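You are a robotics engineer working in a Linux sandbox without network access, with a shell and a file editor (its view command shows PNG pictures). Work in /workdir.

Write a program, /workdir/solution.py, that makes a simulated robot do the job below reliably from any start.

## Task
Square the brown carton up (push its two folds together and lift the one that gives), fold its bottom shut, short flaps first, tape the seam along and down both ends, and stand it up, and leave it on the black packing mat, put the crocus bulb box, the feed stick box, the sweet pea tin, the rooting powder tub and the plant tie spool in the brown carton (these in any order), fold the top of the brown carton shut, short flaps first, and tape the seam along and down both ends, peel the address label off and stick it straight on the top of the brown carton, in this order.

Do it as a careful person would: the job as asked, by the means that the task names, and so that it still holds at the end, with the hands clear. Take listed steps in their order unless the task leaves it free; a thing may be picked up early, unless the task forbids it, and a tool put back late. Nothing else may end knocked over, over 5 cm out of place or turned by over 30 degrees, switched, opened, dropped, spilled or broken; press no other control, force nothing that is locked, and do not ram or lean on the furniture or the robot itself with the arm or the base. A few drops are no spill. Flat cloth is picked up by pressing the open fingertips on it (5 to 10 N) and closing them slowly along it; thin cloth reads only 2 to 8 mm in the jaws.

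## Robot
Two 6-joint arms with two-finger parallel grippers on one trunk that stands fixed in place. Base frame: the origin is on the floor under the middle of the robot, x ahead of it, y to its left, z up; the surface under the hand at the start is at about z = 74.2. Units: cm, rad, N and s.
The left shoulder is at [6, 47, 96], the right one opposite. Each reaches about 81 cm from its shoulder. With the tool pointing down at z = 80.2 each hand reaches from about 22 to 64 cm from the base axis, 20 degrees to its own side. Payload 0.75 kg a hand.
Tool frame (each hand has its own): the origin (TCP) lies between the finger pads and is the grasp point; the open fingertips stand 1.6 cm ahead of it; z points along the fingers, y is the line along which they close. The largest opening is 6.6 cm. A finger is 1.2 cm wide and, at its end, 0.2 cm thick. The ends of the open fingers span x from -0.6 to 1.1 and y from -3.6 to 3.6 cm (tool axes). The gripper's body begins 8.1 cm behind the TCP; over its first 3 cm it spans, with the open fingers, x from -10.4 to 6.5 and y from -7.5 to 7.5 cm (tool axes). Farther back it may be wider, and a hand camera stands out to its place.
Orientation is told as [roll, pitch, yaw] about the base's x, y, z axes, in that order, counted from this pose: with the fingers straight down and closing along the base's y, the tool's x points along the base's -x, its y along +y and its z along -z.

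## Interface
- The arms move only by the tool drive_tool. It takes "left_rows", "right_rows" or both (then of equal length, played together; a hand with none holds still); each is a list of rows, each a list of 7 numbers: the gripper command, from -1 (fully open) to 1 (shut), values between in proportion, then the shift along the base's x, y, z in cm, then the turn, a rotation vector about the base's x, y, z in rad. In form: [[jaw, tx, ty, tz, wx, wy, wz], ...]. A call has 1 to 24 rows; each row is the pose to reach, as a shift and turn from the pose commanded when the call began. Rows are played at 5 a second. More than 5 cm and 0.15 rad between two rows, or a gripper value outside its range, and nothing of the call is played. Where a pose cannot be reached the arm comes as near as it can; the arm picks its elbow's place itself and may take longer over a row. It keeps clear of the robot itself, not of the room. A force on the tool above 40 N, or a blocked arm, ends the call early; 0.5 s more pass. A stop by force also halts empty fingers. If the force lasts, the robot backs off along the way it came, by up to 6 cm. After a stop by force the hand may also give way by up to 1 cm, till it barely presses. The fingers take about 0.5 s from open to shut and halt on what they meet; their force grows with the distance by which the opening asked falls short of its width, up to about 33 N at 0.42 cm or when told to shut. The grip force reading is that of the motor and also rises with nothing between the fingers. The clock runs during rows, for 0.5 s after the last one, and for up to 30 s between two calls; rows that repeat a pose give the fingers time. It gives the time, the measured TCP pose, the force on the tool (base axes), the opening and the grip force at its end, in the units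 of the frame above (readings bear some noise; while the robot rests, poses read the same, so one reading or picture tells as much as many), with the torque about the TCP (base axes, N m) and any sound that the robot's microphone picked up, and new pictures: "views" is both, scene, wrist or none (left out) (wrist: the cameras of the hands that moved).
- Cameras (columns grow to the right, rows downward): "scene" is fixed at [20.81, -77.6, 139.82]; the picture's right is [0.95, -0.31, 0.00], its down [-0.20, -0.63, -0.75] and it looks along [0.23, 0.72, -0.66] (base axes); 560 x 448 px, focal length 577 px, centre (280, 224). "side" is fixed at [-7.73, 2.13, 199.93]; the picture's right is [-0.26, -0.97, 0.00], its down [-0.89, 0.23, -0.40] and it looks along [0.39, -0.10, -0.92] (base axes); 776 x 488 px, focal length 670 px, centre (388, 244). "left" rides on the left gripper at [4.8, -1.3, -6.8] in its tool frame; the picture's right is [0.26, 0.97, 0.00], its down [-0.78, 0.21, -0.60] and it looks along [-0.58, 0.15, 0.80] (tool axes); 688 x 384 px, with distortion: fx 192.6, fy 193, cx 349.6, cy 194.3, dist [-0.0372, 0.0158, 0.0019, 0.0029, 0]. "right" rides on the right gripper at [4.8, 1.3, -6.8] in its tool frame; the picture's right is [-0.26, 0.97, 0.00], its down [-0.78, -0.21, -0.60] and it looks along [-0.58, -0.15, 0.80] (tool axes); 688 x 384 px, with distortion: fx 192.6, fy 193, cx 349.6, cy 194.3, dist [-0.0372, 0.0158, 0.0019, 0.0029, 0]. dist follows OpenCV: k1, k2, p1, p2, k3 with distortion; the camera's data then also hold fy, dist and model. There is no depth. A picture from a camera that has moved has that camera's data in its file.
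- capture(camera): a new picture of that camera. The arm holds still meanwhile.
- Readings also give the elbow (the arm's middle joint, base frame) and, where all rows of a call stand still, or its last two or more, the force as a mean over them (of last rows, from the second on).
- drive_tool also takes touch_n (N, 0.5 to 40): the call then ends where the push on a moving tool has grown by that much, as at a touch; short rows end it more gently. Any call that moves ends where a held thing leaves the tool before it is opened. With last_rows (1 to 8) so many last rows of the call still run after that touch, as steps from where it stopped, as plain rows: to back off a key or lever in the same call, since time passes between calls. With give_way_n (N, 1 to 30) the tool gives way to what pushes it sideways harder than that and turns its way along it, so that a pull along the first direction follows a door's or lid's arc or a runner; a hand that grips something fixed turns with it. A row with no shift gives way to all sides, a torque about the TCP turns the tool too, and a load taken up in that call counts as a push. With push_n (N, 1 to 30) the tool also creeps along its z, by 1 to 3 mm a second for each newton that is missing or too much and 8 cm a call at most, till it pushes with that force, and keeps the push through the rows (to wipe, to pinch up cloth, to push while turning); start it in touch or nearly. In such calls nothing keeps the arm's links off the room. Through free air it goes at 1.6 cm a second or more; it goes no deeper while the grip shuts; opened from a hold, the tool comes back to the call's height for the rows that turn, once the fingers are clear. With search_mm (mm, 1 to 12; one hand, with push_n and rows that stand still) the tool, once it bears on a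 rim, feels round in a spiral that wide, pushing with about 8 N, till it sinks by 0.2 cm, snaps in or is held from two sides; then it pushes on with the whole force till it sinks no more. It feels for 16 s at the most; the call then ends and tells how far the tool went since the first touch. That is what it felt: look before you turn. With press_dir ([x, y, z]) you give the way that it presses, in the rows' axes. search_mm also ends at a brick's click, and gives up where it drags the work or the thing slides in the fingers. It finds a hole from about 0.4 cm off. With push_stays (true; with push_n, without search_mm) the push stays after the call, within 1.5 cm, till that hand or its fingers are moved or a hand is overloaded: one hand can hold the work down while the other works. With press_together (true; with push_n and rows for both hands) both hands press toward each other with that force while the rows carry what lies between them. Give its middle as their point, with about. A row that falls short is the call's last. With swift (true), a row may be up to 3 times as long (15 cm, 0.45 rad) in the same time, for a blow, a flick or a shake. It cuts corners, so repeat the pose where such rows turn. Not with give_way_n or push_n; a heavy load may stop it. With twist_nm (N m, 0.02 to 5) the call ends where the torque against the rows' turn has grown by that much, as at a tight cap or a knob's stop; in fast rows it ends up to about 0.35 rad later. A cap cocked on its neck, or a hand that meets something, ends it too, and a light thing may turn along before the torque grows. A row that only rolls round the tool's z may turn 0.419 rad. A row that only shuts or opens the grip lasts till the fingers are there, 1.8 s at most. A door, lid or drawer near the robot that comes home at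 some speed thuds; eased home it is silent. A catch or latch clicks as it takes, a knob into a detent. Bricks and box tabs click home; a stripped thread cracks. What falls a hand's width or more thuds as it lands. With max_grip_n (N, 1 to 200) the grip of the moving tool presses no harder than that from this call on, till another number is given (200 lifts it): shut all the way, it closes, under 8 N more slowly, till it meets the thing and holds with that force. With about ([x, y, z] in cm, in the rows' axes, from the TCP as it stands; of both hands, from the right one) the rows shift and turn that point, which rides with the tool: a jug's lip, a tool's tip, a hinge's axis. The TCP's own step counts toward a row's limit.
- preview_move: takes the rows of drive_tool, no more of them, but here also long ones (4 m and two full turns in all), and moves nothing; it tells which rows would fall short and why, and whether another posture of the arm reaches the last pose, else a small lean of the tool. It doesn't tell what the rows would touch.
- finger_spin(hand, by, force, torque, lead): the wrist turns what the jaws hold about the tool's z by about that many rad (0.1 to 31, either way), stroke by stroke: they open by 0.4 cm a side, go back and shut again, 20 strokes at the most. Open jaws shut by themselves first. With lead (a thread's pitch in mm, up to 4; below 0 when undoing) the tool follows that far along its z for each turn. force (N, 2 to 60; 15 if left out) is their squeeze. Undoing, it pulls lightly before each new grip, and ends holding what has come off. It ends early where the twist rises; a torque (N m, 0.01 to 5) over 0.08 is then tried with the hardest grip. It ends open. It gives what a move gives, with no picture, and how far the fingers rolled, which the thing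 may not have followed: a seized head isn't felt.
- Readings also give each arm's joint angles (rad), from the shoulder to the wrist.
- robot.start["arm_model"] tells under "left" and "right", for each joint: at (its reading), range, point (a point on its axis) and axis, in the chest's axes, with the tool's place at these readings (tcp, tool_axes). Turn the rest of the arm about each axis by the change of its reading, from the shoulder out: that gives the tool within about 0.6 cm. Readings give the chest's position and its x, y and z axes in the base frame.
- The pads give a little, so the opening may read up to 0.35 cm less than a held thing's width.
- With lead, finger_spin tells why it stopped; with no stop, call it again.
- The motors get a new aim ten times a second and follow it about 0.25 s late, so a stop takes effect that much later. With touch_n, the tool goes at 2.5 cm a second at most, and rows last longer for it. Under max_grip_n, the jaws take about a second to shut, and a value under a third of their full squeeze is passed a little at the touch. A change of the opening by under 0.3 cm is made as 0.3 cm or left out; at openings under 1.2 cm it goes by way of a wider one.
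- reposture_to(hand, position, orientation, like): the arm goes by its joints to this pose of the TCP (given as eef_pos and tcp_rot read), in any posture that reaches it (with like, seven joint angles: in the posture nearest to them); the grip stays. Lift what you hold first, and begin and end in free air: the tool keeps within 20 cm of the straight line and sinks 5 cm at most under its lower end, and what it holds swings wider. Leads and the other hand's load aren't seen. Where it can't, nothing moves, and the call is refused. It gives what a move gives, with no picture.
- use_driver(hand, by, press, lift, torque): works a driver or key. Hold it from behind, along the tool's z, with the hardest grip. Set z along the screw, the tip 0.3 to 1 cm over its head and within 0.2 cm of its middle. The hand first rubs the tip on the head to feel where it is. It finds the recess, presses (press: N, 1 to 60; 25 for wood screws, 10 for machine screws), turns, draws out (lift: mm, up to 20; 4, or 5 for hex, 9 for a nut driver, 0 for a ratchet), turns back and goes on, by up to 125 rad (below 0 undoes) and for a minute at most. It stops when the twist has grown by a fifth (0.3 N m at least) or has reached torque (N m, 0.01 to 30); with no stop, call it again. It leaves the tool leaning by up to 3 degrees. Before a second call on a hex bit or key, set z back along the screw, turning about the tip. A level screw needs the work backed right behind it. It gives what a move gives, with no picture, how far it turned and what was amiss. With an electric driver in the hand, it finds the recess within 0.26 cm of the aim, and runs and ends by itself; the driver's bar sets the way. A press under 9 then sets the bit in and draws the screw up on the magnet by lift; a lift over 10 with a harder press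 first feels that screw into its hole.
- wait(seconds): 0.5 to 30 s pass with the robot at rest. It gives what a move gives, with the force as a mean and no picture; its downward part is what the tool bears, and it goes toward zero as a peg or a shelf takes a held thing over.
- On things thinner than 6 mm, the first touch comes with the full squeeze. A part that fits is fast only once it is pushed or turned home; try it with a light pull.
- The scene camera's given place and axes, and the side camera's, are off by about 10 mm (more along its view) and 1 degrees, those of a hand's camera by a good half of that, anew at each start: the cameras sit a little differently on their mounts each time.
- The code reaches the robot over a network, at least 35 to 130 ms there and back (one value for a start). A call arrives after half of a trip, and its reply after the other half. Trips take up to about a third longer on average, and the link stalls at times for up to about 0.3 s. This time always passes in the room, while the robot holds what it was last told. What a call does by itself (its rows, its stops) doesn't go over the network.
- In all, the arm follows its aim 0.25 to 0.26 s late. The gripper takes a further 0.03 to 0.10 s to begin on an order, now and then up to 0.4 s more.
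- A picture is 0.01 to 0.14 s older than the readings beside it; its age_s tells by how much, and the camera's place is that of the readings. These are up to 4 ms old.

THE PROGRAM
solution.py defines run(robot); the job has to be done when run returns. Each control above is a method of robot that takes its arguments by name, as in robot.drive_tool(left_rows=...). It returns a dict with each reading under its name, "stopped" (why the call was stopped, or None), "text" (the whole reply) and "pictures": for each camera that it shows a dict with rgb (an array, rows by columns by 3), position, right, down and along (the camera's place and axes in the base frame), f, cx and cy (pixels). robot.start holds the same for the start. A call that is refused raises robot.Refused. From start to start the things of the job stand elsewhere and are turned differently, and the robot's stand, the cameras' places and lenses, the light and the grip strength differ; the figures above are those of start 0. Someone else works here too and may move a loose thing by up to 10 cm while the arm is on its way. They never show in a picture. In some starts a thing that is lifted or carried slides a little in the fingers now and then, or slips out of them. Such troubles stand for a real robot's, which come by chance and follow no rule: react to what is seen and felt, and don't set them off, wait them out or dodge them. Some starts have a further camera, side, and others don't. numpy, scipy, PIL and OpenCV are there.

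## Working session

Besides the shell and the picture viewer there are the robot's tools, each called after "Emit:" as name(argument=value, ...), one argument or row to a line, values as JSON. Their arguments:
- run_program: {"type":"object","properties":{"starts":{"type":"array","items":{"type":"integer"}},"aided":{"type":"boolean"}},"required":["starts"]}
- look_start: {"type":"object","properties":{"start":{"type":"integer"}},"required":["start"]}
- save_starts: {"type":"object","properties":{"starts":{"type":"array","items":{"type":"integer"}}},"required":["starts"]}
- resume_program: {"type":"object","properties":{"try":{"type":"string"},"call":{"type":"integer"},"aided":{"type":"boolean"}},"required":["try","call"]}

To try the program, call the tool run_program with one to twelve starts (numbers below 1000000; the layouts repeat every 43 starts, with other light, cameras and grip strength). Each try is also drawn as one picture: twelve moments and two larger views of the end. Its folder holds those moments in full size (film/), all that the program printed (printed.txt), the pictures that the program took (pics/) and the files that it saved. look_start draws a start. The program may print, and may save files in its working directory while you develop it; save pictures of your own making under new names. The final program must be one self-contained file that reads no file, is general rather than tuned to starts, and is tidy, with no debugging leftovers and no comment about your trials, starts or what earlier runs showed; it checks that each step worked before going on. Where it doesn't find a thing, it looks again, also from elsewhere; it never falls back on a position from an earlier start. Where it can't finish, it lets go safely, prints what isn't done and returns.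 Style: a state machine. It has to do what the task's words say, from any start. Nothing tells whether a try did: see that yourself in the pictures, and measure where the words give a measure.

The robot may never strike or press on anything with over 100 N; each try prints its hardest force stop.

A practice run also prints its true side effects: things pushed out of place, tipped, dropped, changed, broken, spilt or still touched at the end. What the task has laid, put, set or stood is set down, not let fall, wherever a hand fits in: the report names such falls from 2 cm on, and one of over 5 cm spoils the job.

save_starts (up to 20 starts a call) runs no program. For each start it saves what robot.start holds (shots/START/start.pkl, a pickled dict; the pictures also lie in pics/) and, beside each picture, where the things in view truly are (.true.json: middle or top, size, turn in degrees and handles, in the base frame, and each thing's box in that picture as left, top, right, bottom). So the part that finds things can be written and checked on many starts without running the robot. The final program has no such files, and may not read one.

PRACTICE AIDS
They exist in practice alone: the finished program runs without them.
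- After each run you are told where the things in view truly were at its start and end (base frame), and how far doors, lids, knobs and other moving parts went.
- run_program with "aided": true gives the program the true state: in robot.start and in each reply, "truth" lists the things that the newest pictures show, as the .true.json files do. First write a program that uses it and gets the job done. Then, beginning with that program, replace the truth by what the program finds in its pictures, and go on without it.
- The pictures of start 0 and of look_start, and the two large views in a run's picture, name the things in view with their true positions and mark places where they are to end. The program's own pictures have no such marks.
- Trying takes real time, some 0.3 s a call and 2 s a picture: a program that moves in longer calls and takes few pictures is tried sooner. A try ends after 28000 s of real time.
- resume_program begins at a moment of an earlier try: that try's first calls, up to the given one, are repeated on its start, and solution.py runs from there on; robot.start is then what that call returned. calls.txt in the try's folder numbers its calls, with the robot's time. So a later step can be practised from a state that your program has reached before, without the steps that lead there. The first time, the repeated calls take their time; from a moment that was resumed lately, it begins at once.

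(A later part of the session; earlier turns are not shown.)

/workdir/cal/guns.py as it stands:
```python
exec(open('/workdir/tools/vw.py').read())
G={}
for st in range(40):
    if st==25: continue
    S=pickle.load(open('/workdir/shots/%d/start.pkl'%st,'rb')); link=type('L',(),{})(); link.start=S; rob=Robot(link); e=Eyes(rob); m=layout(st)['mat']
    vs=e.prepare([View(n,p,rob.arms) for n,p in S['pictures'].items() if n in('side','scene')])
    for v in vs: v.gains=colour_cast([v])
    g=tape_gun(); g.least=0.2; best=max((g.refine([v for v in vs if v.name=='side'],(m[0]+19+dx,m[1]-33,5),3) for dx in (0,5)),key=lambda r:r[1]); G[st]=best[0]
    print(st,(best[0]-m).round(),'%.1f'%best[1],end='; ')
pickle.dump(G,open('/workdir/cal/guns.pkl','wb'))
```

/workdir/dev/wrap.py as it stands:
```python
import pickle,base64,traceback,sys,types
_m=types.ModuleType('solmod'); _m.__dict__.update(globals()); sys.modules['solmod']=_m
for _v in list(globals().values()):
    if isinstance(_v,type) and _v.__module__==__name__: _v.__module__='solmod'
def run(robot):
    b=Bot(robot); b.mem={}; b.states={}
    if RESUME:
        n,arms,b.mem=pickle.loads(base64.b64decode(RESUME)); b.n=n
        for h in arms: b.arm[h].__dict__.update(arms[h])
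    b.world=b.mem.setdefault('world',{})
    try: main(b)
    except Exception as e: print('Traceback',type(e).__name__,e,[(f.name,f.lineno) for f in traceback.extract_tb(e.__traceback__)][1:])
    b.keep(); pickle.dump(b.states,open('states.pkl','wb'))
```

View /workdir/tmp/ends218.png

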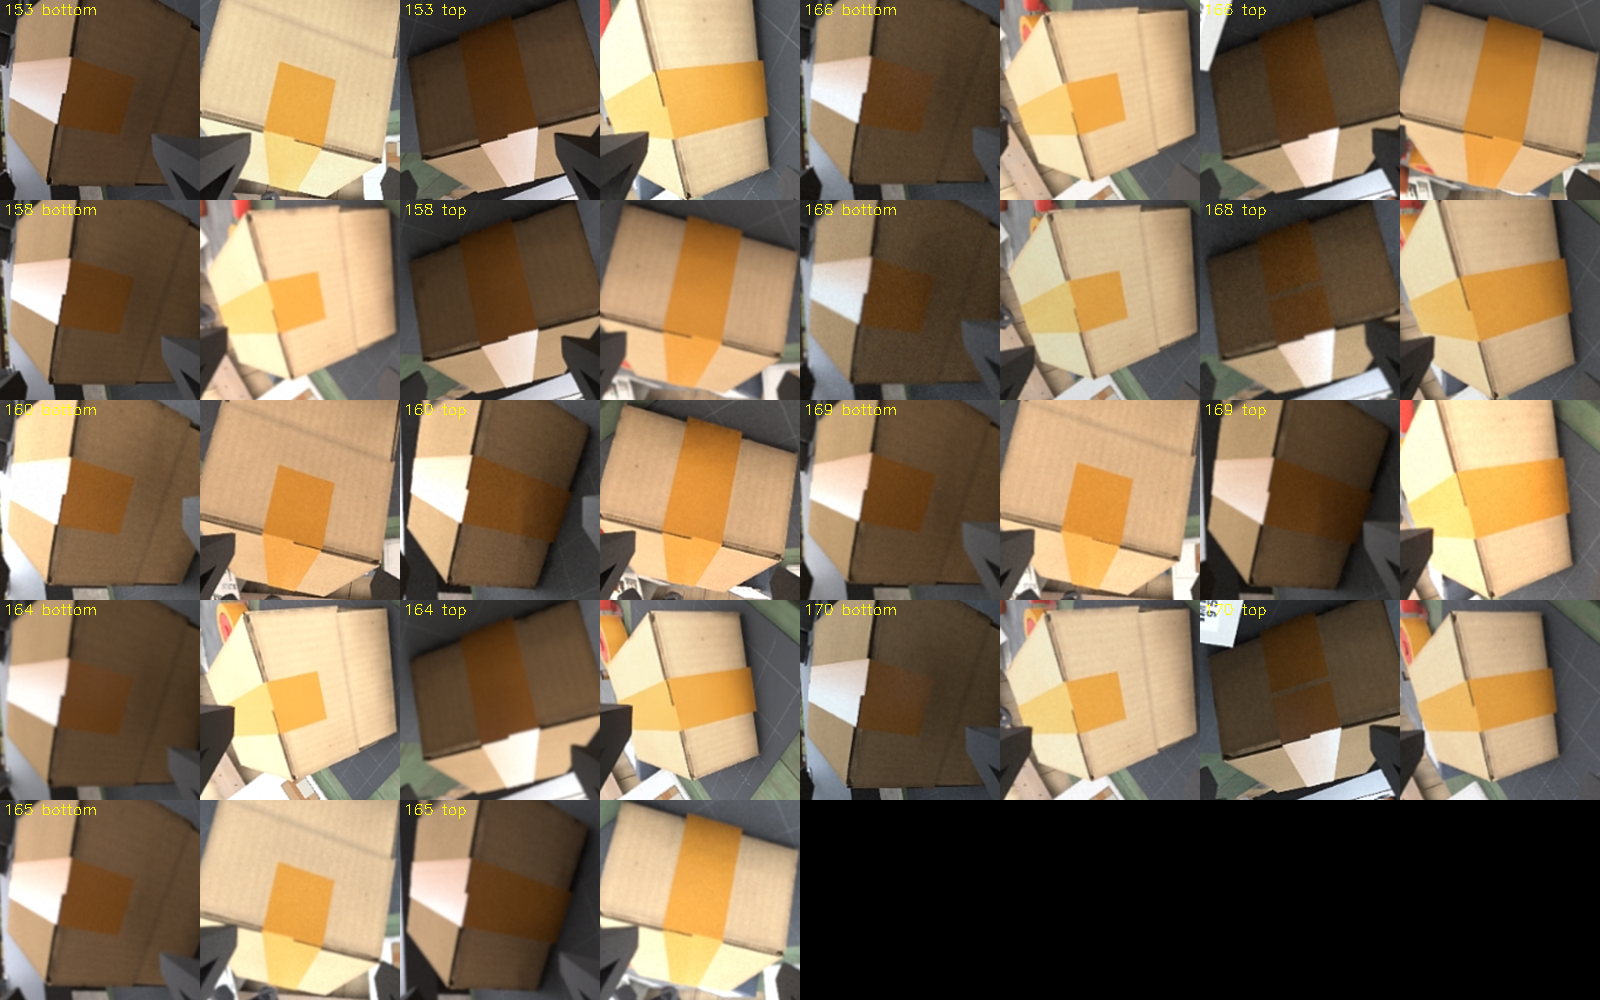

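```bash
cd /workdir; python3 - <<'E'
import cv2,numpy as np,glob
ims=[cv2.imread('runs/218_start160/pics/%s_left.png'%n) for n in (261,773,789,879)]
cv2.imwrite('tmp/a.png',np.vstack([np.hstack(ims[:2]),np.hstack(ims[2:])]))
E
ls runs/218_start160/pics | grep png | tr '\n' ' '; ls runs/218_start160 | grep fit | tr '\n' ' '; sed -n 1,5p runs/218_start160/calls.txt; sed -n 240,262p runs/218_start160/calls.txt | cut -c1-200
```

```text
000_left.png 000_right.png 000_scene.png 000_side.png 005_left.png 006_right.png 008_left.png 009_right.png 012_left.png 013_right.png 015_left.png 016_right.png 019_left.png 020_right.png 022_left.png 023_right.png 026_left.png 027_right.png 029_left.png 030_right.png 031_scene.png 032_side.png 036_left.png 061_right.png 082_left.png 098_left.png 099_right.png 1002_left.png 100_scene.png 101_side.png 1036_right.png 1043_left.png 1044_right.png 1045_scene.png 1046_side.png 1072_right.png 1073_scene.png 1074_side.png 1078_right.png 1089_left.png 1107_left.png 1138_right.png 1142_left.png 1143_right.png 1144_scene.png 1145_side.png 1147_right.png 1149_left.png 1151_left.png 1152_right.png 1153_scene.png 1154_side.png 1159_left.png 1160_right.png 1161_scene.png 1162_side.png 1164_right.png 1165_scene.png 1166_side.png 1177_scene.png 1208_left.png 1209_scene.png 1210_side.png 145_left.png 146_right.png 147_scene.png 148_side.png 164_left.png 165_right.png 166_scene.png 167_side.png 178_left.png 179_right.png 181_scene.png 182_side.png 193_left.png 194_right.png 195_scene.png 196_side.png 224_right.png 225_scene.png 226_side.png 230_right.png 244_left.png 261_left.png 301_right.png 308_left.png 309_right.png 310_scene.png 311_side.png 338_right.png 339_scene.png 340_side.png 344_right.png 358_left.png 376_left.png 410_right.png 414_left.png 415_right.png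 416_scene.png 417_side.png 419_right.png 421_left.png 423_left.png 424_right.png 425_scene.png 426_side.png 436_left.png 437_right.png 438_scene.png 439_side.png 446_left.png 447_right.png 448_scene.png 449_side.png 460_left.png 461_right.png 462_scene.png 463_side.png 466_left.png 480_left.png 481_right.png 482_scene.png 483_side.png 486_right.png 498_left.png 513_left.png 514_right.png 515_scene.png 516_side.png 519_right.png 538_left.png 554_left.png 555_right.png 556_scene.png 557_side.png 560_right.png 579_left.png 594_left.png 595_right.png 596_scene.png 597_side.png 600_right.png 619_left.png 636_left.png 637_right.png 638_scene.png 639_side.png 642_right.png 660_left.png 677_left.png 678_right.png 679_scene.png 680_side.png 683_right.png 701_left.png 702_right.png 703_scene.png 704_side.png 714_left.png 715_right.png 716_scene.png 717_side.png 727_left.png 728_right.png 729_scene.png 730_side.png 756_right.png 757_scene.png 758_side.png 762_right.png 773_left.png 789_left.png 824_right.png 831_left.png 832_right.png 833_scene.png 834_side.png 860_right.png 861_scene.png 862_side.png 866_right.png 879_left.png 897_left.png 932_right.png 940_left.png 941_right.png 942_scene.png 943_side.png 969_right.png 970_scene.png 971_side.png 975_right.png 988_left.png fit031_feed.png fit051_rooting.png fit068_rooting.png fit085_carton.png fit1025_carton.png fit1029_tape.png fit1088_tape.png fit1095_carton.png fit1104_carton.png fit1112_carton.png fit1116_label.png fit1160_label.png fit127_carton.png fit144_carton.png fit157_carton.png fit170_carton.png fit198_carton.png fit202_tape.png fit267_tape.png fit277_carton.png fit305_carton.png fit309_tape.png fit371_tape.png fit378_carton.png fit387_carton.png fit400_carton.png fit410_carton.png fit424_carton.png fit427_feed.png fit444_carton.png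 fit447_feed.png fit459_feed.png fit476_carton.png fit479_feed.png fit498_crocus.png fit516_carton.png fit519_crocus.png fit538_sweet.png fit555_carton.png fit558_sweet.png fit577_rooting.png fit596_carton.png fit599_rooting.png fit617_plant.png fit636_carton.png fit639_plant.png fit660_carton.png fit673_carton.png fit686_carton.png fit714_carton.png fit718_tape.png fit778_tape.png fit788_carton.png fit816_carton.png fit820_tape.png fit885_tape.png fit895_carton.png fit923_carton.png fit927_tape.png fit987_tape.png fit997_carton.png 1 0.8 s reposture_to
2 1.6 s reposture_to
3 5.1 s drive_tool
4 5.2 s capture
5 5.3 s capture
240 394.0 s drive_tool
241 394.7 s drive_tool
242 395.5 s drive_tool
243 396.3 s drive_tool
244 397.0 s drive_tool
245 397.8 s drive_tool
246 398.6 s drive_tool
247 399.3 s drive_tool
248 401.3 s drive_tool
249 403.9 s drive_tool
250 406.4 s drive_tool
251 409.4 s drive_tool
252 412.0 s drive_tool
253 414.8 s drive_tool
254 415.7 s drive_tool
255 417.7 s drive_tool
256 419.1 s drive_tool
257 420.4 s drive_tool
258 426.4 s drive_tool
259 427.2 s drive_tool
260 428.5 s drive_tool
261 433.9 s drive_tool
262 436.0 s drive_tool
```

View /workdir/tmp/a.png

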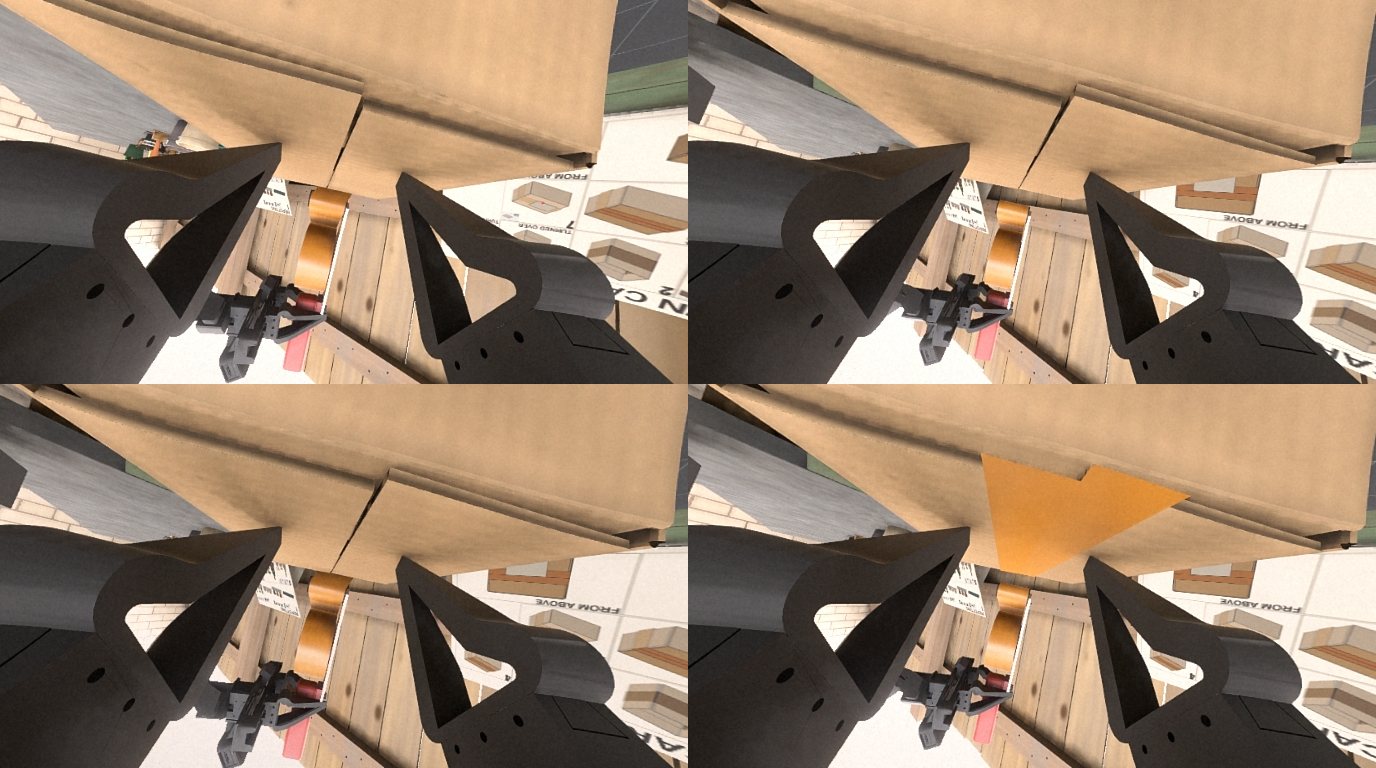

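```bash
cd /workdir; cat src/20_arms.py | sed -n 95,275p; sed -n 250,282p runs/218_start167/calls.txt | cut -c1-200
```

```text
        A stop is (place, axes, force); what is None or left out stays as it was.
        """
        opening = self.opening if opening is None else opening
        old, point, rows = (self.wanted, self.goal[1], self.force), self.point, []
        for stop in stops:
            new = [was if now is None else now for was, now in zip(old, (*stop, None, None))]
            turn = norm(rotvec_of(new[1] @ old[1].T))
            count = int(max((norm(new[0] - old[0]) + turn * norm(point)) / step, turn / 0.1,
                            norm(new[2] - old[2]) / 4) - 1e-6) + 1
            for share in np.arange(1, count + 1) / count:
                place, tool = between(old, new, share)
                rows.append((opening, place - tool @ point, tool, old[2] + (new[2] - old[2]) * share))
            old = new
        return rows

    def commands(self, rows):
        """For each row the pose to command, and the arm's state after it."""
        q, drift, bias, result = self.goal_q, self.drift, self.bias, []
        for opening, p, tool, force in rows:
            last, q = q, self.true.inverse(p, tool, q)
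            if margin(q) < 0:
                raise Unreachable('the %s arm cannot reach %s' % (self.side, p.round()))
            drift = np.clip(drift + (q - last) / 0.0015, -1, 1)
            bias = bias * np.exp(-norm(q - last) / 1.2)
            press = self.true.jacobian(q, self.point)[:3].T @ force / 100 / STIFFNESS
            aim = self.told.forward(q - bias - self.sag(q) + FRICTION[self.side] * drift + press)
            result.append(dict(aim=aim, opening=opening, goal=(p, tool), goal_q=q, drift=drift, bias=bias,
                               force=force))
        return result


class Robot:
    """The two arms, moved in true coordinates."""

    def __init__(self, link):
        self.link = link
        self.left, self.right = self.arms = [Arm(side, link.start) for side in SIGN]
        self.room = {}                  # obstacles by name
        self.rows_per_call = 24
        self.sounds = ''

    def other(self, arm):
        return self.left if arm is self.right else self.right

    def call(self, control, **arguments):
        try:
            reply = getattr(self.link, control)(**arguments)
        except self.link.Refused as refusal:
            reply = self.link.wait(seconds=0.5)
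            for arm in self.arms:
                arm.read(reply)
                arm.restart()
            raise Failed('a call was refused (%s)' % refusal)
        if 'left_eef_pos' in reply:
            for arm in self.arms:
                arm.read(reply)
        self.sounds += str(reply.get('heard') or '')
        return reply

    def play(self, paths, free=()):
        """Play rows on one or both arms. `free` names those that end in free air."""
        length = max(map(len, paths.values()))
        plans = [arm.commands(rows + rows[-1:] * (length - len(rows))) for arm, rows in paths.items()]
        steps, last = [], [arm.aim for arm in paths]
        for states in zip(*plans):
            count = 1 + int(max(max(norm(state['aim'][0] - was[0]) / ROW_SHIFT,
                                    norm(rotvec_of(state['aim'][1] @ was[1].T)) / ROW_TURN)
                                for state, was in zip(states, last)))
            steps += [[dict(state, aim=between(was, state['aim'], k / count)) for state, was in zip(states, last)]
                      for k in range(1, count + 1)]
            last = [state['aim'] for state in states]
        for first in range(0, len(steps), self.rows_per_call):
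            batch = dict(zip(paths, zip(*steps[first:first + self.rows_per_call])))
            reply = self.call('drive_tool', **{arm.side + '_rows': [
                [self.jaw(state['opening']), *(state['aim'][0] - arm.aim[0]).tolist(),
                 *rotvec_of(state['aim'][1] @ arm.aim[1].T).tolist()] for state in states]
                for arm, states in batch.items()})
            short_rows = [int(re.search(r'\d+', reply[key])[0]) for key in reply if 'out of reach' in key]
            for arm, states in batch.items():
                vars(arm).update(states[min(short_rows, default=0) - 1])
                if reply['stopped'] or short_rows:
                    arm.restart(None if reply['stopped'] or norm(arm.at - arm.wanted) > 2.5 else arm.aim)
                    arm.unsure = True
            check(not reply['stopped'], 'an arm was stopped (%s)' % reply['stopped'])
            if short_rows:
                raise FellShort('an arm fell short of its way')
        for arm in free:
            arm.learn()

    @staticmethod
    def jaw(opening):
        return float(np.clip(1 - 2 * opening / FULL_WIDTH, -1, 1))

    def move(self, arm, *stops, touching=False, **options):
        """Lead one hand through the stops; see Arm.line."""
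        self.play({arm: arm.line(*stops, **options)}, free=() if touching else [arm])

    def move_both(self, stops, touching=False, **options):
        """Lead both hands through their stops, which the function `stops` gives for an arm."""
        self.play({arm: arm.line(*stops(arm), **options) for arm in self.arms}, free=() if touching else self.arms)

    def shift(self, arm, way, **options):
        self.move(arm, (arm.wanted + way, None, ZERO), **options)

    def settle(self, *arms, within=0.12, times=2):
        """Correct what the arms, in free air, are still off their goals."""
        for _ in range(times):
            off = [arm for arm in arms if norm(arm.at - arm.wanted) > within]
            if off:
                self.play({arm: [(arm.opening, *arm.goal, arm.force)] for arm in off}, free=off)

    def feel(self, arms, way, reach):
        """Lead the hands on in small steps till each, having begun to move, is held back."""
        going = set()
        for _ in range(int(reach / 0.2)):
            before = {arm: arm.at for arm in arms}
            self.play({arm: arm.line((arm.wanted + 0.2 * way,)) for arm in arms})
            progress = {arm: (arm.at - before[arm]) @ way for arm in arms}
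            arms = [arm for arm in arms
                    if progress[arm] > 0.07 or (arm.wanted - arm.at) @ way < (0.2 if arm in going else 0.6)]
            going.update(arm for arm in arms if progress[arm] > 0.12)
            if not arms:
                return
        raise Failed('a hand feels nothing where it should')

    def rise(self, arm, height):
        """Raise a hand by so much in ever smaller steps, so that no joint has to turn back, and let it rest there."""
        level = arm.at[2] + height
        for _ in range(8):
            if level - arm.at[2] > 0.06:
                self.move(arm, (arm.wanted + 0.7 * (level - arm.at[2]) * Z,), touching=True)
        arm.learn()
        arm.goal = arm.p, arm.tool

    def set_opening(self, arm, opening, rows=1):
        arm.opening = opening
        if self.call('drive_tool', **{arm.side + '_rows': [[self.jaw(opening), 0, 0, 0, 0, 0, 0]] * rows})['stopped']:
            arm.restart()

    def wait(self, seconds):
        self.call('wait', seconds=seconds)

    def reposture(self, arm, p, tool, bend):
        """Swing the arm by its joints to a pose, with the wrist bent the given way."""
        q = arm.posture(p, tool, bend)
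        aim = arm.told.forward(q - arm.sag(q))
        self.call('reposture_to', hand=arm.side, position=aim[0].tolist(), like=np.insert(q, 2, 0).tolist(),
                  orientation=Rotation.from_matrix(aim[1] @ DOWN).as_euler('xyz').tolist())
        arm.restart(aim)
        arm.bias = arm.q - q

    def planner(self, arm, opening, other_q=None, skip=()):
        other = self.other(arm)
        other_q = other.goal_q if other_q is None else other_q
        return Planner(arm.true, np.vstack([hand_balls(opening), arm.carried]),
                       [solid for name, solid in self.room.items() if name not in skip],
                       arm_balls(other.true, other_q, np.vstack([hand_balls(other.width), other.carried])))

    def clearance(self, arm, goal, skip=(), spare=0.05):
        """How far the arm would be from all obstacles at a goal; far below zero if that is out of reach."""
        q = arm.true.posture(goal.place - goal.tool @ goal.point, goal.tool, arm.bend, spare)
        return -99.0 if q is None else self.planner(arm, goal.opening, skip=skip).clearance([q])[0, :-1].min()

    def travel(self, goals, speed=1.0):
        """Bring hands to {arm: Goal} round all obstacles, together where that is safe."""
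        paths, balls = {}, []
        ends = {arm: arm.posture(place - tool @ point, tool) for arm, (place, tool, _, point) in goals.items()}
        for arm in sorted(goals, key=lambda arm: -min(5, self.planner(arm, FULL_WIDTH).clearance([ends[arm]])[0, -1])):
            opening, arm.point = goals[arm][2:]
            planner = self.planner(arm, max(arm.width, opening), ends[self.other(arm)] if paths else None)
            way = timed(arm.true, planner.route(arm.goal_q, ends[arm]), speed)
            paths[arm] = [(opening, *arm.true.forward(q), ZERO) for q in way]
            balls.append([arm_balls(arm.true, q, planner.hand) for q in way])
        together = False
        if len(balls) == 2:
            gaps = [ball_gap(*(b[min(k, len(b) - 1)] for b in balls)) for k in range(max(map(len, balls)))]
            together = min(gaps) > min(6, gaps[0] - 0.2, gaps[-1] - 0.2)
        for part in [paths] if together else [{arm: rows} for arm, rows in paths.items()]:
            self.play(part, free=part)


250 394.4 s capture
251 397.6 s drive_tool
252 401.7 s reposture_to
253 403.5 s drive_tool
254 403.6 s capture
255 405.3 s drive_tool
256 406.9 s drive_tool
257 407.8 s drive_tool
258 408.7 s drive_tool
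259 409.9 s drive_tool
260 415.3 s drive_tool
261 417.7 s drive_tool
262 418.6 s drive_tool
263 422.7 s drive_tool
264 423.8 s drive_tool
265 424.9 s drive_tool
266 427.4 s drive_tool
267 428.2 s drive_tool
268 429.2 s drive_tool
269 430.6 s drive_tool
270 431.4 s drive_tool
271 432.8 s drive_tool
272 438.0 s drive_tool
273 441.9 s reposture_to
274 445.6 s drive_tool
275 446.4 s reposture_to
276 447.2 s reposture_to
277 450.1 s drive_tool
278 450.2 s capture
279 450.3 s capture
280 450.4 s capture
281 450.5 s capture
282 454.3 s drive_tool
```

```bash
cd /workdir; cat src/60_things.py | sed -n 1,228p | grep -n -A62 "class TapeGun"; cat dev2/wrap.py | head -150
```

```text
92:class TapeGun(Thing):
93-    """The gun as it lies on its side. Its origin is the roller and its handle points along -x."""
94-
95-    HUB = vec(-10.3, 6.35, 0)
96-
97-    def __init__(self):
98-        red = np.concatenate([block((-29.2, -16.3), (2.55, 4.55), (1.5, 4.45)), drum(3.6, (5.3, 5.5), 12) + self.HUB])
99-        super().__init__('tape gun', (31, 5.6, 5.6), [(dict(red=1), red)], period=360, middle=(-14, 2), least=0.5)
100-        self.least_area = 35
101-
102-    def solid(self):
103-        hub = vec(*self.pose[:2], self.centre[2]) + self.axes @ self.HUB
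104-        return Solids([super().solid(), Solid(hub, (11.2, 11.2, 5.6), round=True)])
105-
106-    @staticmethod
107-    def seat(views, arm):
108-        """How the gun sits in the arm's fingers: how far it has slid along the tool's x and z, and swivelled about its y."""
109-        handle = block((-10.6, 2.3), (-1, 1), (-1.2, 1.7))
110-        tape = np.concatenate([drum(5.6, (-2.15, 2.65), 12) + vec(8.3, -3, 0), drum(1.5, (-2.15, 2.65)) + ROLLER])
111-
112-        def shapes(poses):
113-            axes = arm.tool @ Rotation.from_rotvec(poses[:, 3:], degrees=True).as_matrix()
114-            return [np.einsum('cij,fkj->cfki', axes, faces) + (arm.p + poses[:, :3] @ arm.tool.T)[:, None, None]
115-                    for faces in (handle, tape)]
116-
117-        pose, contrasts, _ = fit(views, [dict(red=1, dark=0), dict(tape=1, card=-0.5, dark=0)], shapes,
118-                                 (0, 0, -2, 0, 1, 0), (0.3, 0.2, 0.8, 1.5, 3, 1.5), on_bench=False, rounds=20)
119-        check(contrasts.min() > 0.15, 'the tape gun is not to be seen in the hand')
120-        return min(0, pose[0] - 0.15), pose[2], pose[4]
121-
122-
123-def packing_mat():
124-    mat = Thing('mat', (30, 44, 0.2), [(dict(dark=1, card=0.3), block((-15, 15), (-22, 22), (0, 0.2))[5:])], least=0.2)
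125-    mat.slack = (0.5,)
126-    return mat
127-
128-
129-def address_label():
130-    faces = block((-5.7, 5.7), (-3.8, 3.8), (0, 7.5))[5:]
131-    return Thing('label', (11.4, 7.6, 7.5), [(dict(pale=1, dark=-0.6), faces)])
132-
133-
134-def flat_carton():
135-    """Its x runs from the bottom flaps to the top flaps; its two folds lie at the ends of y."""
136-    faces = np.concatenate([block((-12.55, 12.55), (-18.2, 18.2), (0.2, 1.1)), block((-5, 5), (-18.6, 18.6), (0.2, 1.1))])
137-    return Thing('carton', (25, 37, 1.3), [(CARD, faces)], least=0.5)
138-
139-
140-class Tube(Thing):
141-    """The carton on its front wall. Its pose is that wall's, and the angle at which the end walls rise."""
142-
143-    slack = (3, 6)
144-
145-    def __init__(self, pose):
146-        super().__init__('carton', (25, 30, 16), [(CARD, None)], least=0.55)
147-        self.pose = pose
148-
149-    def shapes(self, poses):
150-        rise = 15.35 * (np.outer(sin(poses[:, 3]), Z) - np.outer(cos(poses[:, 3]), Y))
151-        ring = np.stack([0 * rise + 11.2 * Y, 0 * rise - 11.2 * Y, rise - 11.2 * Y, rise + 11.2 * Y], 1) + (MAT_Z + 0.2) * Z
152-        ahead = np.roll(ring, 1, 1)
153-        return [posed(np.stack([ring - 12.55 * X, ring + 12.55 * X, ahead + 12.55 * X, ahead - 12.55 * X], 2), poses)]
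154-

# ======== development wrapper
import pickle,base64,traceback,sys,types,zlib,time
np.set_printoptions(suppress=True,linewidth=220,precision=1)
_m=types.ModuleType('solmod'); sys.modules['solmod']=_m
TIMES=[]
class Link:
    def __init__(s,r,n=0):
        s.r=r; s.n=n; s.start=dict(r.start); s.Refused=r.Refused; s.truth=r.start.get('truth') or []; s.clock=r.start['clock']; s.last=r.start; s.known={}
        if not SIDE and 'pictures' in s.start: s.start['pictures']={k:v for k,v in s.start['pictures'].items() if k!='side'}
    def __getattr__(s,name):
        if name.startswith('__'): raise AttributeError(name)
        def f(**kw):
            t0=time.time(); c0=s.clock
            try: rep=getattr(s.r,name)(**kw)
            finally: TIMES.append((s.n+1,name,round(c0,1),round(time.time()-t0,1)))
            s.n+=1; s.clock=rep.get('clock',s.clock)
            if 'left_eef_pos' in rep: s.last=rep
            s.truth=rep.get('truth') or s.truth
            watch(s)
            if rep.get('stopped'): print('  #%d STOP'%s.n,str(rep['stopped'])[:110])
            for k in rep:
                if 'out of reach' in k: print('  #%d REACH'%s.n,k[:5],str(rep[k])[:150])
            if rep.get('heard'): print('  #%d heard'%s.n,str(rep['heard']).replace('rip, ','r')[:80])
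            return rep
        return f
    def __reduce__(s): return (int,())
MOVERS=('centre_flat_carton','press_folds','bend_over','stand_on_top','turn_over','swing_round','slide_over')
def watch(s):
    fs=[f.name for f in traceback.extract_stack()[2:-2]]; fs=[f for f in fs if hasattr(Job,f) or f in ('travel','settle','set_opening')]; fs=[f for f in fs if f!='step']
    held=JOB.in_hand[1].name if 'JOB' in globals() and JOB.in_hand else '?'
    for t in s.truth:
        n=t['name']
        if 'centre' not in t or 'carton ' in n: continue
        p=vec(*t['centre'],t.get('yaw',0),t.get('tilt',0)); q=s.known.get(n)
        if q is None: s.known[n]=p; continue
        d=p-q; d[3]=wrap(d[3])
        if norm(d[:3])>0.9 or abs(d[3])>6 or abs(d[4])>8:
            s.known[n]=p
            inside=hasattr(JOB.carton,'rim') and n!='brown carton' and norm(p[:2]-JOB.carton.pose[:2])<9 and 'set_down' not in fs
            if held in n or inside or (n=='brown carton' and any(f in MOVERS for f in fs) and 'travel' not in fs) or ('label' in n and 'put_label_on' in fs): continue
            print('  #%d MOVED'%s.n,n,'by',d,'in','>'.join(fs[-3:]))
def T(name):
    for t in LINK.truth:
        if t['name']==name: return t
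def carton_truth():
    o=[]
    for t in LINK.truth:
        n=t['name']
        if n=='brown carton': o.append('_%s y%.0f t%.0f'%(vec(*t['centre']),t['yaw'],t['tilt']))
        elif 'now' in t and (not FLAPS or 'wall' in n or FLAPS in n): o.append('%s%d'%(''.join(w[0] for w in n.split()[2:]),t['now']))
    return ' '.join(sorted(o))
def dbg(tag='',*cams):
    for c in cams: LINK.capture(camera=c)
    if QUIET: return
    print('#%d'%LINK.n,tag,*['%s%s F%s w%.1f'%(a.side[0],a.at-a.wanted,np.round(LINK.last[a.side+'_contact_force']).astype(int),a.width) for a in JOB.robot.arms if a.side[0] in ARMS],carton_truth())
def flap_dbg(arm,angle,needed):
    c=JOB.carton; d=arm.at-c.at(); sg=-SIGN[arm.side]; h=vec(7.7-sg*d@c.n,d[2]-0.35); now=''
    if FLAPS:
        LINK.capture(camera='scene'); now=[w for w in carton_truth().split() if w[:3] in ('btf','ftf','bbf','fbf')]
    print('%s%d:F%.1f/%.1f@%.0f,L%.1f%s'%('#flap '*int(not getattr(flap_dbg,'on',0)),angle,norm(arm.force),needed,np.degrees(np.arctan2(*h)),norm(h),now),end='\n' if angle>89 else ' '); flap_dbg.on=angle<89
def good_dbg(tag,arm,thing,*cams):
    if QUIET>1: return
    for c in cams[:0 if QUIET else 9]: LINK.capture(camera=c)
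    t=T(thing.name); c=JOB.carton; s=''
    if t:
        d=vec(*t['centre'])-arm.at; s='rel%s z%.1f yaw%.0f tilt%.0f'%(d,t['centre'][2],t['yaw'],t['tilt'])
        if hasattr(c,'rim'): k=vec(*t['centre'])-c.at(); s+=' sn%s'%vec(k@c.e,k@c.n)
    print('#%d'%LINK.n,tag,arm.side[0],arm.at-arm.wanted,'w%.2f'%arm.width,s)
def gun_dbg(carton,cam='right'):
    if QUIET: return
    LINK.capture(camera='scene'); LINK.capture(camera=cam); R=JOB.right; e,n,c=carton.e,carton.n,carton.at(); d=R.at-c; g=T('red tape gun'); tr=''
    if g:
        v=vec(*g['handles'][0])-g['centre']; th=np.degrees(np.arctan2(-v@e,v[2]))-10.2; p=g['centre']+gun_tool(carton.pose[2],th)@vec(14.15,5.05,0)-c; w=unit(v); side=np.degrees(np.arcsin(w@n)); tr=vec(p@e,p@n-15*(w@n),p[2],th,side,g['yaw'],g['tilt'])
        open('gun.txt','a').write(repr((LINK.n,g,T('brown carton'),R.p.tolist(),R.tool.tolist(),carton.pose.tolist(),carton.rim))+'\n')
        if T('brown carton'):
            t=T('brown carton'); ee=azimuth(t['yaw']); cc=vec(*t['centre'])-7.67*np.cross(Z,ee)*(1 if carton.rim<90 else -1); ee=ee*np.sign(ee@e); k=c+tr[0]*e+tr[1]*n-cc; tr=vec(k@ee,k@np.cross(Z,ee),*tr[2:5])
    print('#%d'%LINK.n,vec(d@e,d@n,d[2]),'rel',tr,'F',np.round(np.array(LINK.last['right_contact_force'])@carton.axes).astype(int),'w%.2f'%R.width,true_carton(carton))
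def true_carton(carton):
    t=T('brown carton')
    if not t: return ''
    e=azimuth(t['yaw']); c=vec(*t['centre'])-7.67*np.cross(Z,e)*(1 if carton.rim<90 else -1); d=c-carton.at()
    return 'carton off %s'%vec(d@carton.e,d@carton.n,wrap(t['yaw']-carton.pose[2],180))
def overlay(views,shapes,name):
    ims=[]
    for v in views:
        im=v.rgb[:,:,::-1].copy(); im[~v.open]=im[~v.open]*0.7+np.array([60,0,0]); pts=[]
        for faces in shapes:
            for P in faces[0]:
                for a,b in zip(P,np.roll(P,1,0)):
                    L=a+(b-a)*np.linspace(0,1,8)[:,None]; L=L[v.homogeneous(L)[:,2]>1]
                    if len(L)>1:
                        uv=v.pixels(L); uv=uv[np.abs(uv).max(1)<3000]; pts.append(uv)
                        if len(uv)>1: cv2.polylines(im,[(uv*16).astype(np.int32)],False,(0,0,255),1,cv2.LINE_AA,4)
        c=np.median(np.vstack(pts),0) if pts else np.array([300,200]); x=int(np.clip(c[0]-190,0,im.shape[1]-380)); y=int(np.clip(c[1]-170,0,im.shape[0]-340))
        ims.append(im[y:y+340,x:x+380])
    cv2.imwrite(name,np.hstack(ims))
_track=Thing.track
def track(s,views,guess=None,spread=1.0,**k):
    g=vec(*(s.pose if guess is None else guess)); _r=s.refine; Q=[]
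    def refine(*a,**kw): Q.append(_r(*a,**kw)); return Q[-1]
    s.refine=refine
    try: ok=_track(s,views,guess,spread,**k)
    finally: del s.refine
    if STATE!='survey':
        p,q=Q[-1]; print('#%d see %s'%(LINK.n,s.name),p,'q%.1f'%q,'moved %.1f'%norm((p-g)[:2]),(true_carton(s) if hasattr(s,'rim') else '')+carton_truth() if s.name=='carton' else T(s.name) and (T(s.name)['centre'],T(s.name).get('yaw'),T(s.name).get('tilt')))
        overlay(views,s.shapes(p[None]),'fit%03d_%s.png'%(LINK.n,s.name.split()[0]))
        if DUMP:
            for v in views: v.colours=None
            pickle.dump((views,s,g,p,LINK.truth),open('fit%03d.pkl'%LINK.n,'wb'))
    return ok
Thing.track=track
_m.__dict__.update(globals())
for _v in list(globals().values()):
    if isinstance(_v,type) and _v.__module__==__name__: _v.__module__='solmod'
def key_of(rep): return tuple(np.round([rep['clock'],*rep['left_eef_pos'],*rep['right_eef_pos']],1))
def run(robot):
    global LINK,JOB,STATE
    stdout=sys.stdout; sys.stdout=open('log.txt','w',buffering=1)
    states={}; LINK=Link(robot); STATE='survey'; t0=time.time()
    if robot.start['clock']>0.5:
        key=min(RESUME,key=lambda k:sum(abs(a-b)*w for a,b,w in zip(k,key_of(robot.start),[0.1]+[1]*6)))
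        assert abs(key[0]-robot.start['clock'])<15,'wrong call'
        LINK.n,STATE,JOB=pickle.loads(zlib.decompress(base64.b64decode(RESUME[key]))); JOB.robot.link=LINK; vars(JOB).setdefault('spare_strips',3); vars(JOB).setdefault('label_is_off',False); JOB.eyes.fixed=[n for n in JOB.eyes.mounts if n not in SIGN]; STATE=FIRST or STATE
    else: JOB=Job(LINK)
    try:
        while True:
            states[LINK.n]=(STATE,key_of(dict(LINK.last,clock=LINK.clock)),base64.b64encode(zlib.compress(pickle.dumps((LINK.n,STATE,JOB)))).decode())
            if STATE=='done' or (STATE==STOP and len(states)>1) or len(states)>COUNT: break
            print('== #%d t%.0f r%.0f'%(LINK.n,LINK.clock,time.time()-t0),STATE)
            STATE=globals()[STATE](JOB) if STATE.startswith('x_') else JOB.step(STATE) if hasattr(JOB,'step') else getattr(JOB,STATE)()
    except Exception as e: print('Traceback',type(e).__name__,e,[(f.name,f.lineno) for f in traceback.extract_tb(e.__traceback__)][1:])
    print('end #%d t%.0f real %.0f'%(LINK.n,LINK.clock,time.time()-t0)); pickle.dump(states,open('states.pkl','wb')); pickle.dump((t0,time.time(),TIMES),open('times.pkl','wb'))
    sys.stdout.close(); sys.stdout=stdout
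    print(time.strftime('%H:%M:%S',time.gmtime(t0)),*[l[:150] for l in open('log.txt') if not l.startswith(('#','==','  #'))],sep=' ',end='')
```

```bash
cd /workdir; ls runs/218_start167/pics | grep png | tr '\n' ' '; cat runs/218_start167/printed.txt | head; ls runs/218_start167/film; python3 - <<'E'
import cv2,numpy as np,glob
fs=sorted(glob.glob('runs/218_start167/pics/*_scene.png'))
print(fs)
ims=[cv2.imread(f) for f in fs[-6:]]
for im,f in zip(ims,fs[-6:]): cv2.putText(im,f[-13:],(3,14),0,0.5,(0,255,255),1)
cv2.imwrite('tmp/a.png',np.vstack([np.hstack(ims[:3]),np.hstack(ims[3:])]))
E
```

```text
000_left.png 000_right.png 000_scene.png 000_side.png 004_left.png 005_right.png 008_left.png 009_right.png 011_left.png 012_right.png 015_left.png 016_right.png 018_left.png 019_right.png 022_left.png 023_right.png 025_left.png 026_right.png 029_left.png 030_right.png 031_scene.png 032_side.png 036_right.png 059_left.png 078_left.png 079_right.png 080_scene.png 081_side.png 124_left.png 125_right.png 126_scene.png 127_side.png 143_left.png 144_right.png 145_scene.png 146_side.png 158_left.png 159_right.png 160_scene.png 161_side.png 173_left.png 174_right.png 175_scene.png 176_side.png 204_right.png 205_scene.png 206_side.png 210_right.png 225_left.png 240_right.png 242_right.png 250_left.png 251_right.png 252_scene.png 253_side.png 280_right.png 281_scene.png 282_side.png 286_right.png 312_left.png 313_right.png 314_scene.png 315_side.png 342_right.png 343_scene.png 344_side.png 348_right.png 366_left.png 367_right.png 368_scene.png 369_side.png 396_right.png 397_scene.png 398_side.png 402_right.png 404_right.png 20:52:21 18:F5.7/5.8@11,L6.5 30:F8.0/6.8@27,L6.9 42:F8.6/6.3@44,L6.9 54:F8.5/6.2@57,L6.8 66:F9.1/7.0@68,L6.7 78:F10.8/8.2@84,L6.5 90:F12.0/10.8@90,L6.4
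 seal: the tape gun sits askew in the hand
 seal: an arm was stopped (stopped in row 8 (right hand): the held thing left the tool; the commanded pose is now the measured one)
 seal: the tape gun is not in the hand
 80:F10.4/8.9@83,L5.1 90:F12.0/11.9@85,L5.3
 seal: the tape gun is not in the hand
 Traceback Failed it did not work in 4 tries [('step', 2303), ('step', 2260)]
 end #381 t595 real 551
00_0s.png
01_58s.png
02_81s.png
03_115s.png
04_146s.png
05_209s.png
06_248s.png
07_318s.png
08_377s.png
09_487s.png
10_553s.png
11_595s.png
['runs/218_start167/pics/000_scene.png', 'runs/218_start167/pics/031_scene.png', 'runs/218_start167/pics/080_scene.png', 'runs/218_start167/pics/126_scene.png', 'runs/218_start167/pics/145_scene.png', 'runs/218_start167/pics/160_scene.png', 'runs/218_start167/pics/175_scene.png', 'runs/218_start167/pics/205_scene.png', 'runs/218_start167/pics/252_scene.png', 'runs/218_start167/pics/281_scene.png', 'runs/218_start167/pics/314_scene.png', 'runs/218_start167/pics/343_scene.png', 'runs/218_start167/pics/368_scene.png', 'runs/218_start167/pics/397_scene.png']
```

View /workdir/tmp/a.png

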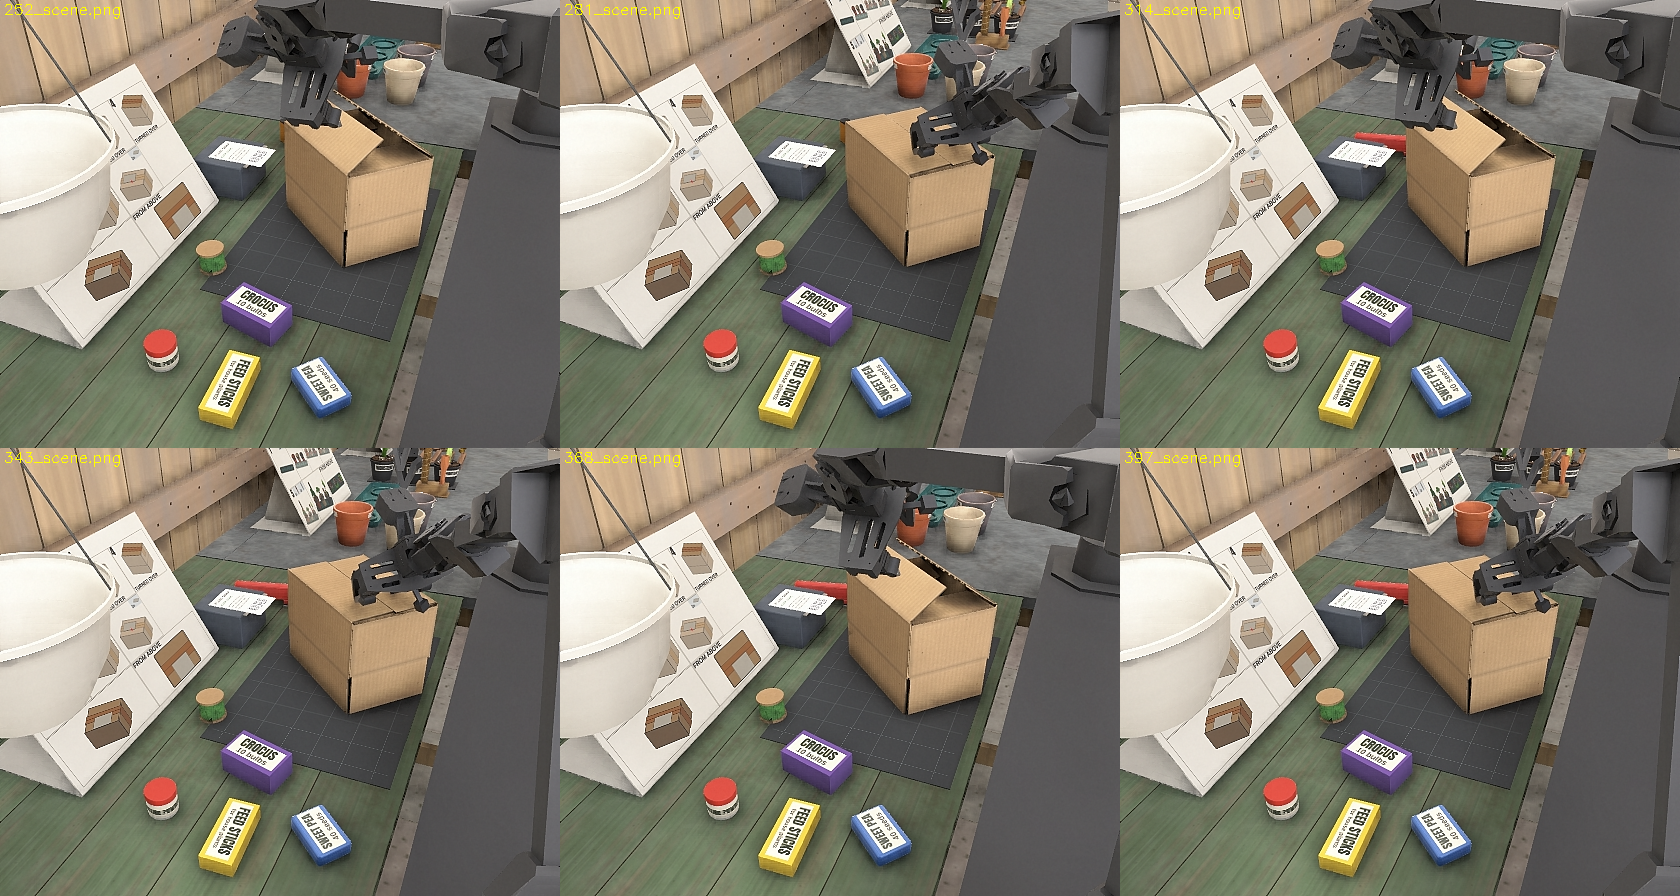

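```bash
cd /workdir; cat tmp/guns.py; ls runs | tail -40 | tr '\n' ' '; ls runs/217*/ | head -30; cat runs/217_start158/log.txt | head -60
```

```text
def ih(tag):
    LINK.capture(camera='right') if tag=='b' else None; g=T('red tape gun'); R=JOB.right
    if not g: return print('#',tag,'-',end=' ')
    h=(vec(*g['handles'][0])-R.p)@R.tool; c=(vec(*g['centre'])-R.p)@R.tool; d=c-h
    print('#%s x%.1f z%.1f L%.1f'%(tag,h[0],h[2],np.degrees((d[2]-0.23)/9.35)),'w%.2f'%R.width if tag in ('b','UP','LOOK') else '',end=' ')
VARIANTS=[(2.8,4,1.2,0),(2.8,4,1.2,2.5),(3.3,4,1.2,1.5),(3.6,4,1.2,1),(3.0,4,1.2,2.5),(2.8,0,1.2,2.5)]
def regrip(self):
    robot, right = self.robot, self.right
    opening,extra,depth,lean=VARIANTS[self.k]
    print('#V%d'%self.k,end=' '); ih('b')
    robot.set_opening(right, opening)
    right.point, right.load = vec(ROLLER[0], 0, -0.8), (0.001, ZERO)
    tool = gun_tool(CLOSING_YAW, BALANCED)
    low = max(0, (right.at - right.wanted) @ tool[:, 0] + 0.2)
    start = right.wanted - tool @ right.point
    right.point = ZERO
    strokes=[(-0.6, 0.4), (0.6, 1), (-0.6, 1.4), (0.6, 1.3)]+[(-0.7,1.2),(0.6,1.2)]*(extra//2)
    robot.move(right, *[(start + tool @ vec(along - low, 0, deeper*depth/1.2), tool) for along, deeper in strokes],
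               (start + tool @ vec(-low, 0, depth), tool @ about(Y, lean)), step=0.7, touching=True)
    ih('w')
    robot.set_opening(right, 0, rows=2)
    right.point = ROLLER_END
Job.regrip=regrip
def x_guns(self):
    robot,left,right=self.robot,self.left,self.right
    c=self.carton=Carton(UPRIGHT_RIM,(*self.spot[:2],CLOSING_YAW-3,-2.5,90,90,90,90))
    robot.travel({left:Goal(c.at(-5,0,4),leaning(-c.e,48,-Z))}); robot.move(left,(c.at(-5,0,0.55),)); self.note(c)
    for self.k in range(len(VARIANTS)):
        try:
            self.take_gun(); ih('UP')
            robot.travel({right:Goal(*self.on_seam(16,4,-10)[:2],0,right.point)})
            r=self.gun.seat(self.eyes.look('left'),right); LINK.capture(camera='right'); ih('LOOK'); print('seen x%.1f z%.1f L%.1f'%(r[0],r[1],-r[2]))
        except Failed as e: print('\n#fail',e)
        for _ in range(2):
            with suppress(Failed):
                if self.in_hand: self.put_gun_back()
    return 'done'
_sv=Job.survey
def survey(self):
    _sv(self); return 'x_guns'
Job.survey=survey
210_start150 210_start151 211_start137 211_start143 211_start146 211_start150 211_start151 211_start61 212_start148 213_start148 214_start148 215_start152 215_start153 215_start155 215_start156 215_start157 215_start158 215_start159 215_start160 215_start161 215_start162 215_start163 215_start164 216_start143 216_start146 216_start150 216_start156 216_start158 216_start164 217_start0 218_start153 218_start158 218_start160 218_start164 218_start165 218_start166 218_start167 218_start168 218_start169 218_start170 calls.txt
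film
film.png
pics
printed.txt
solution.pycat: runs/217_start158/log.txt: No such file or directory
```

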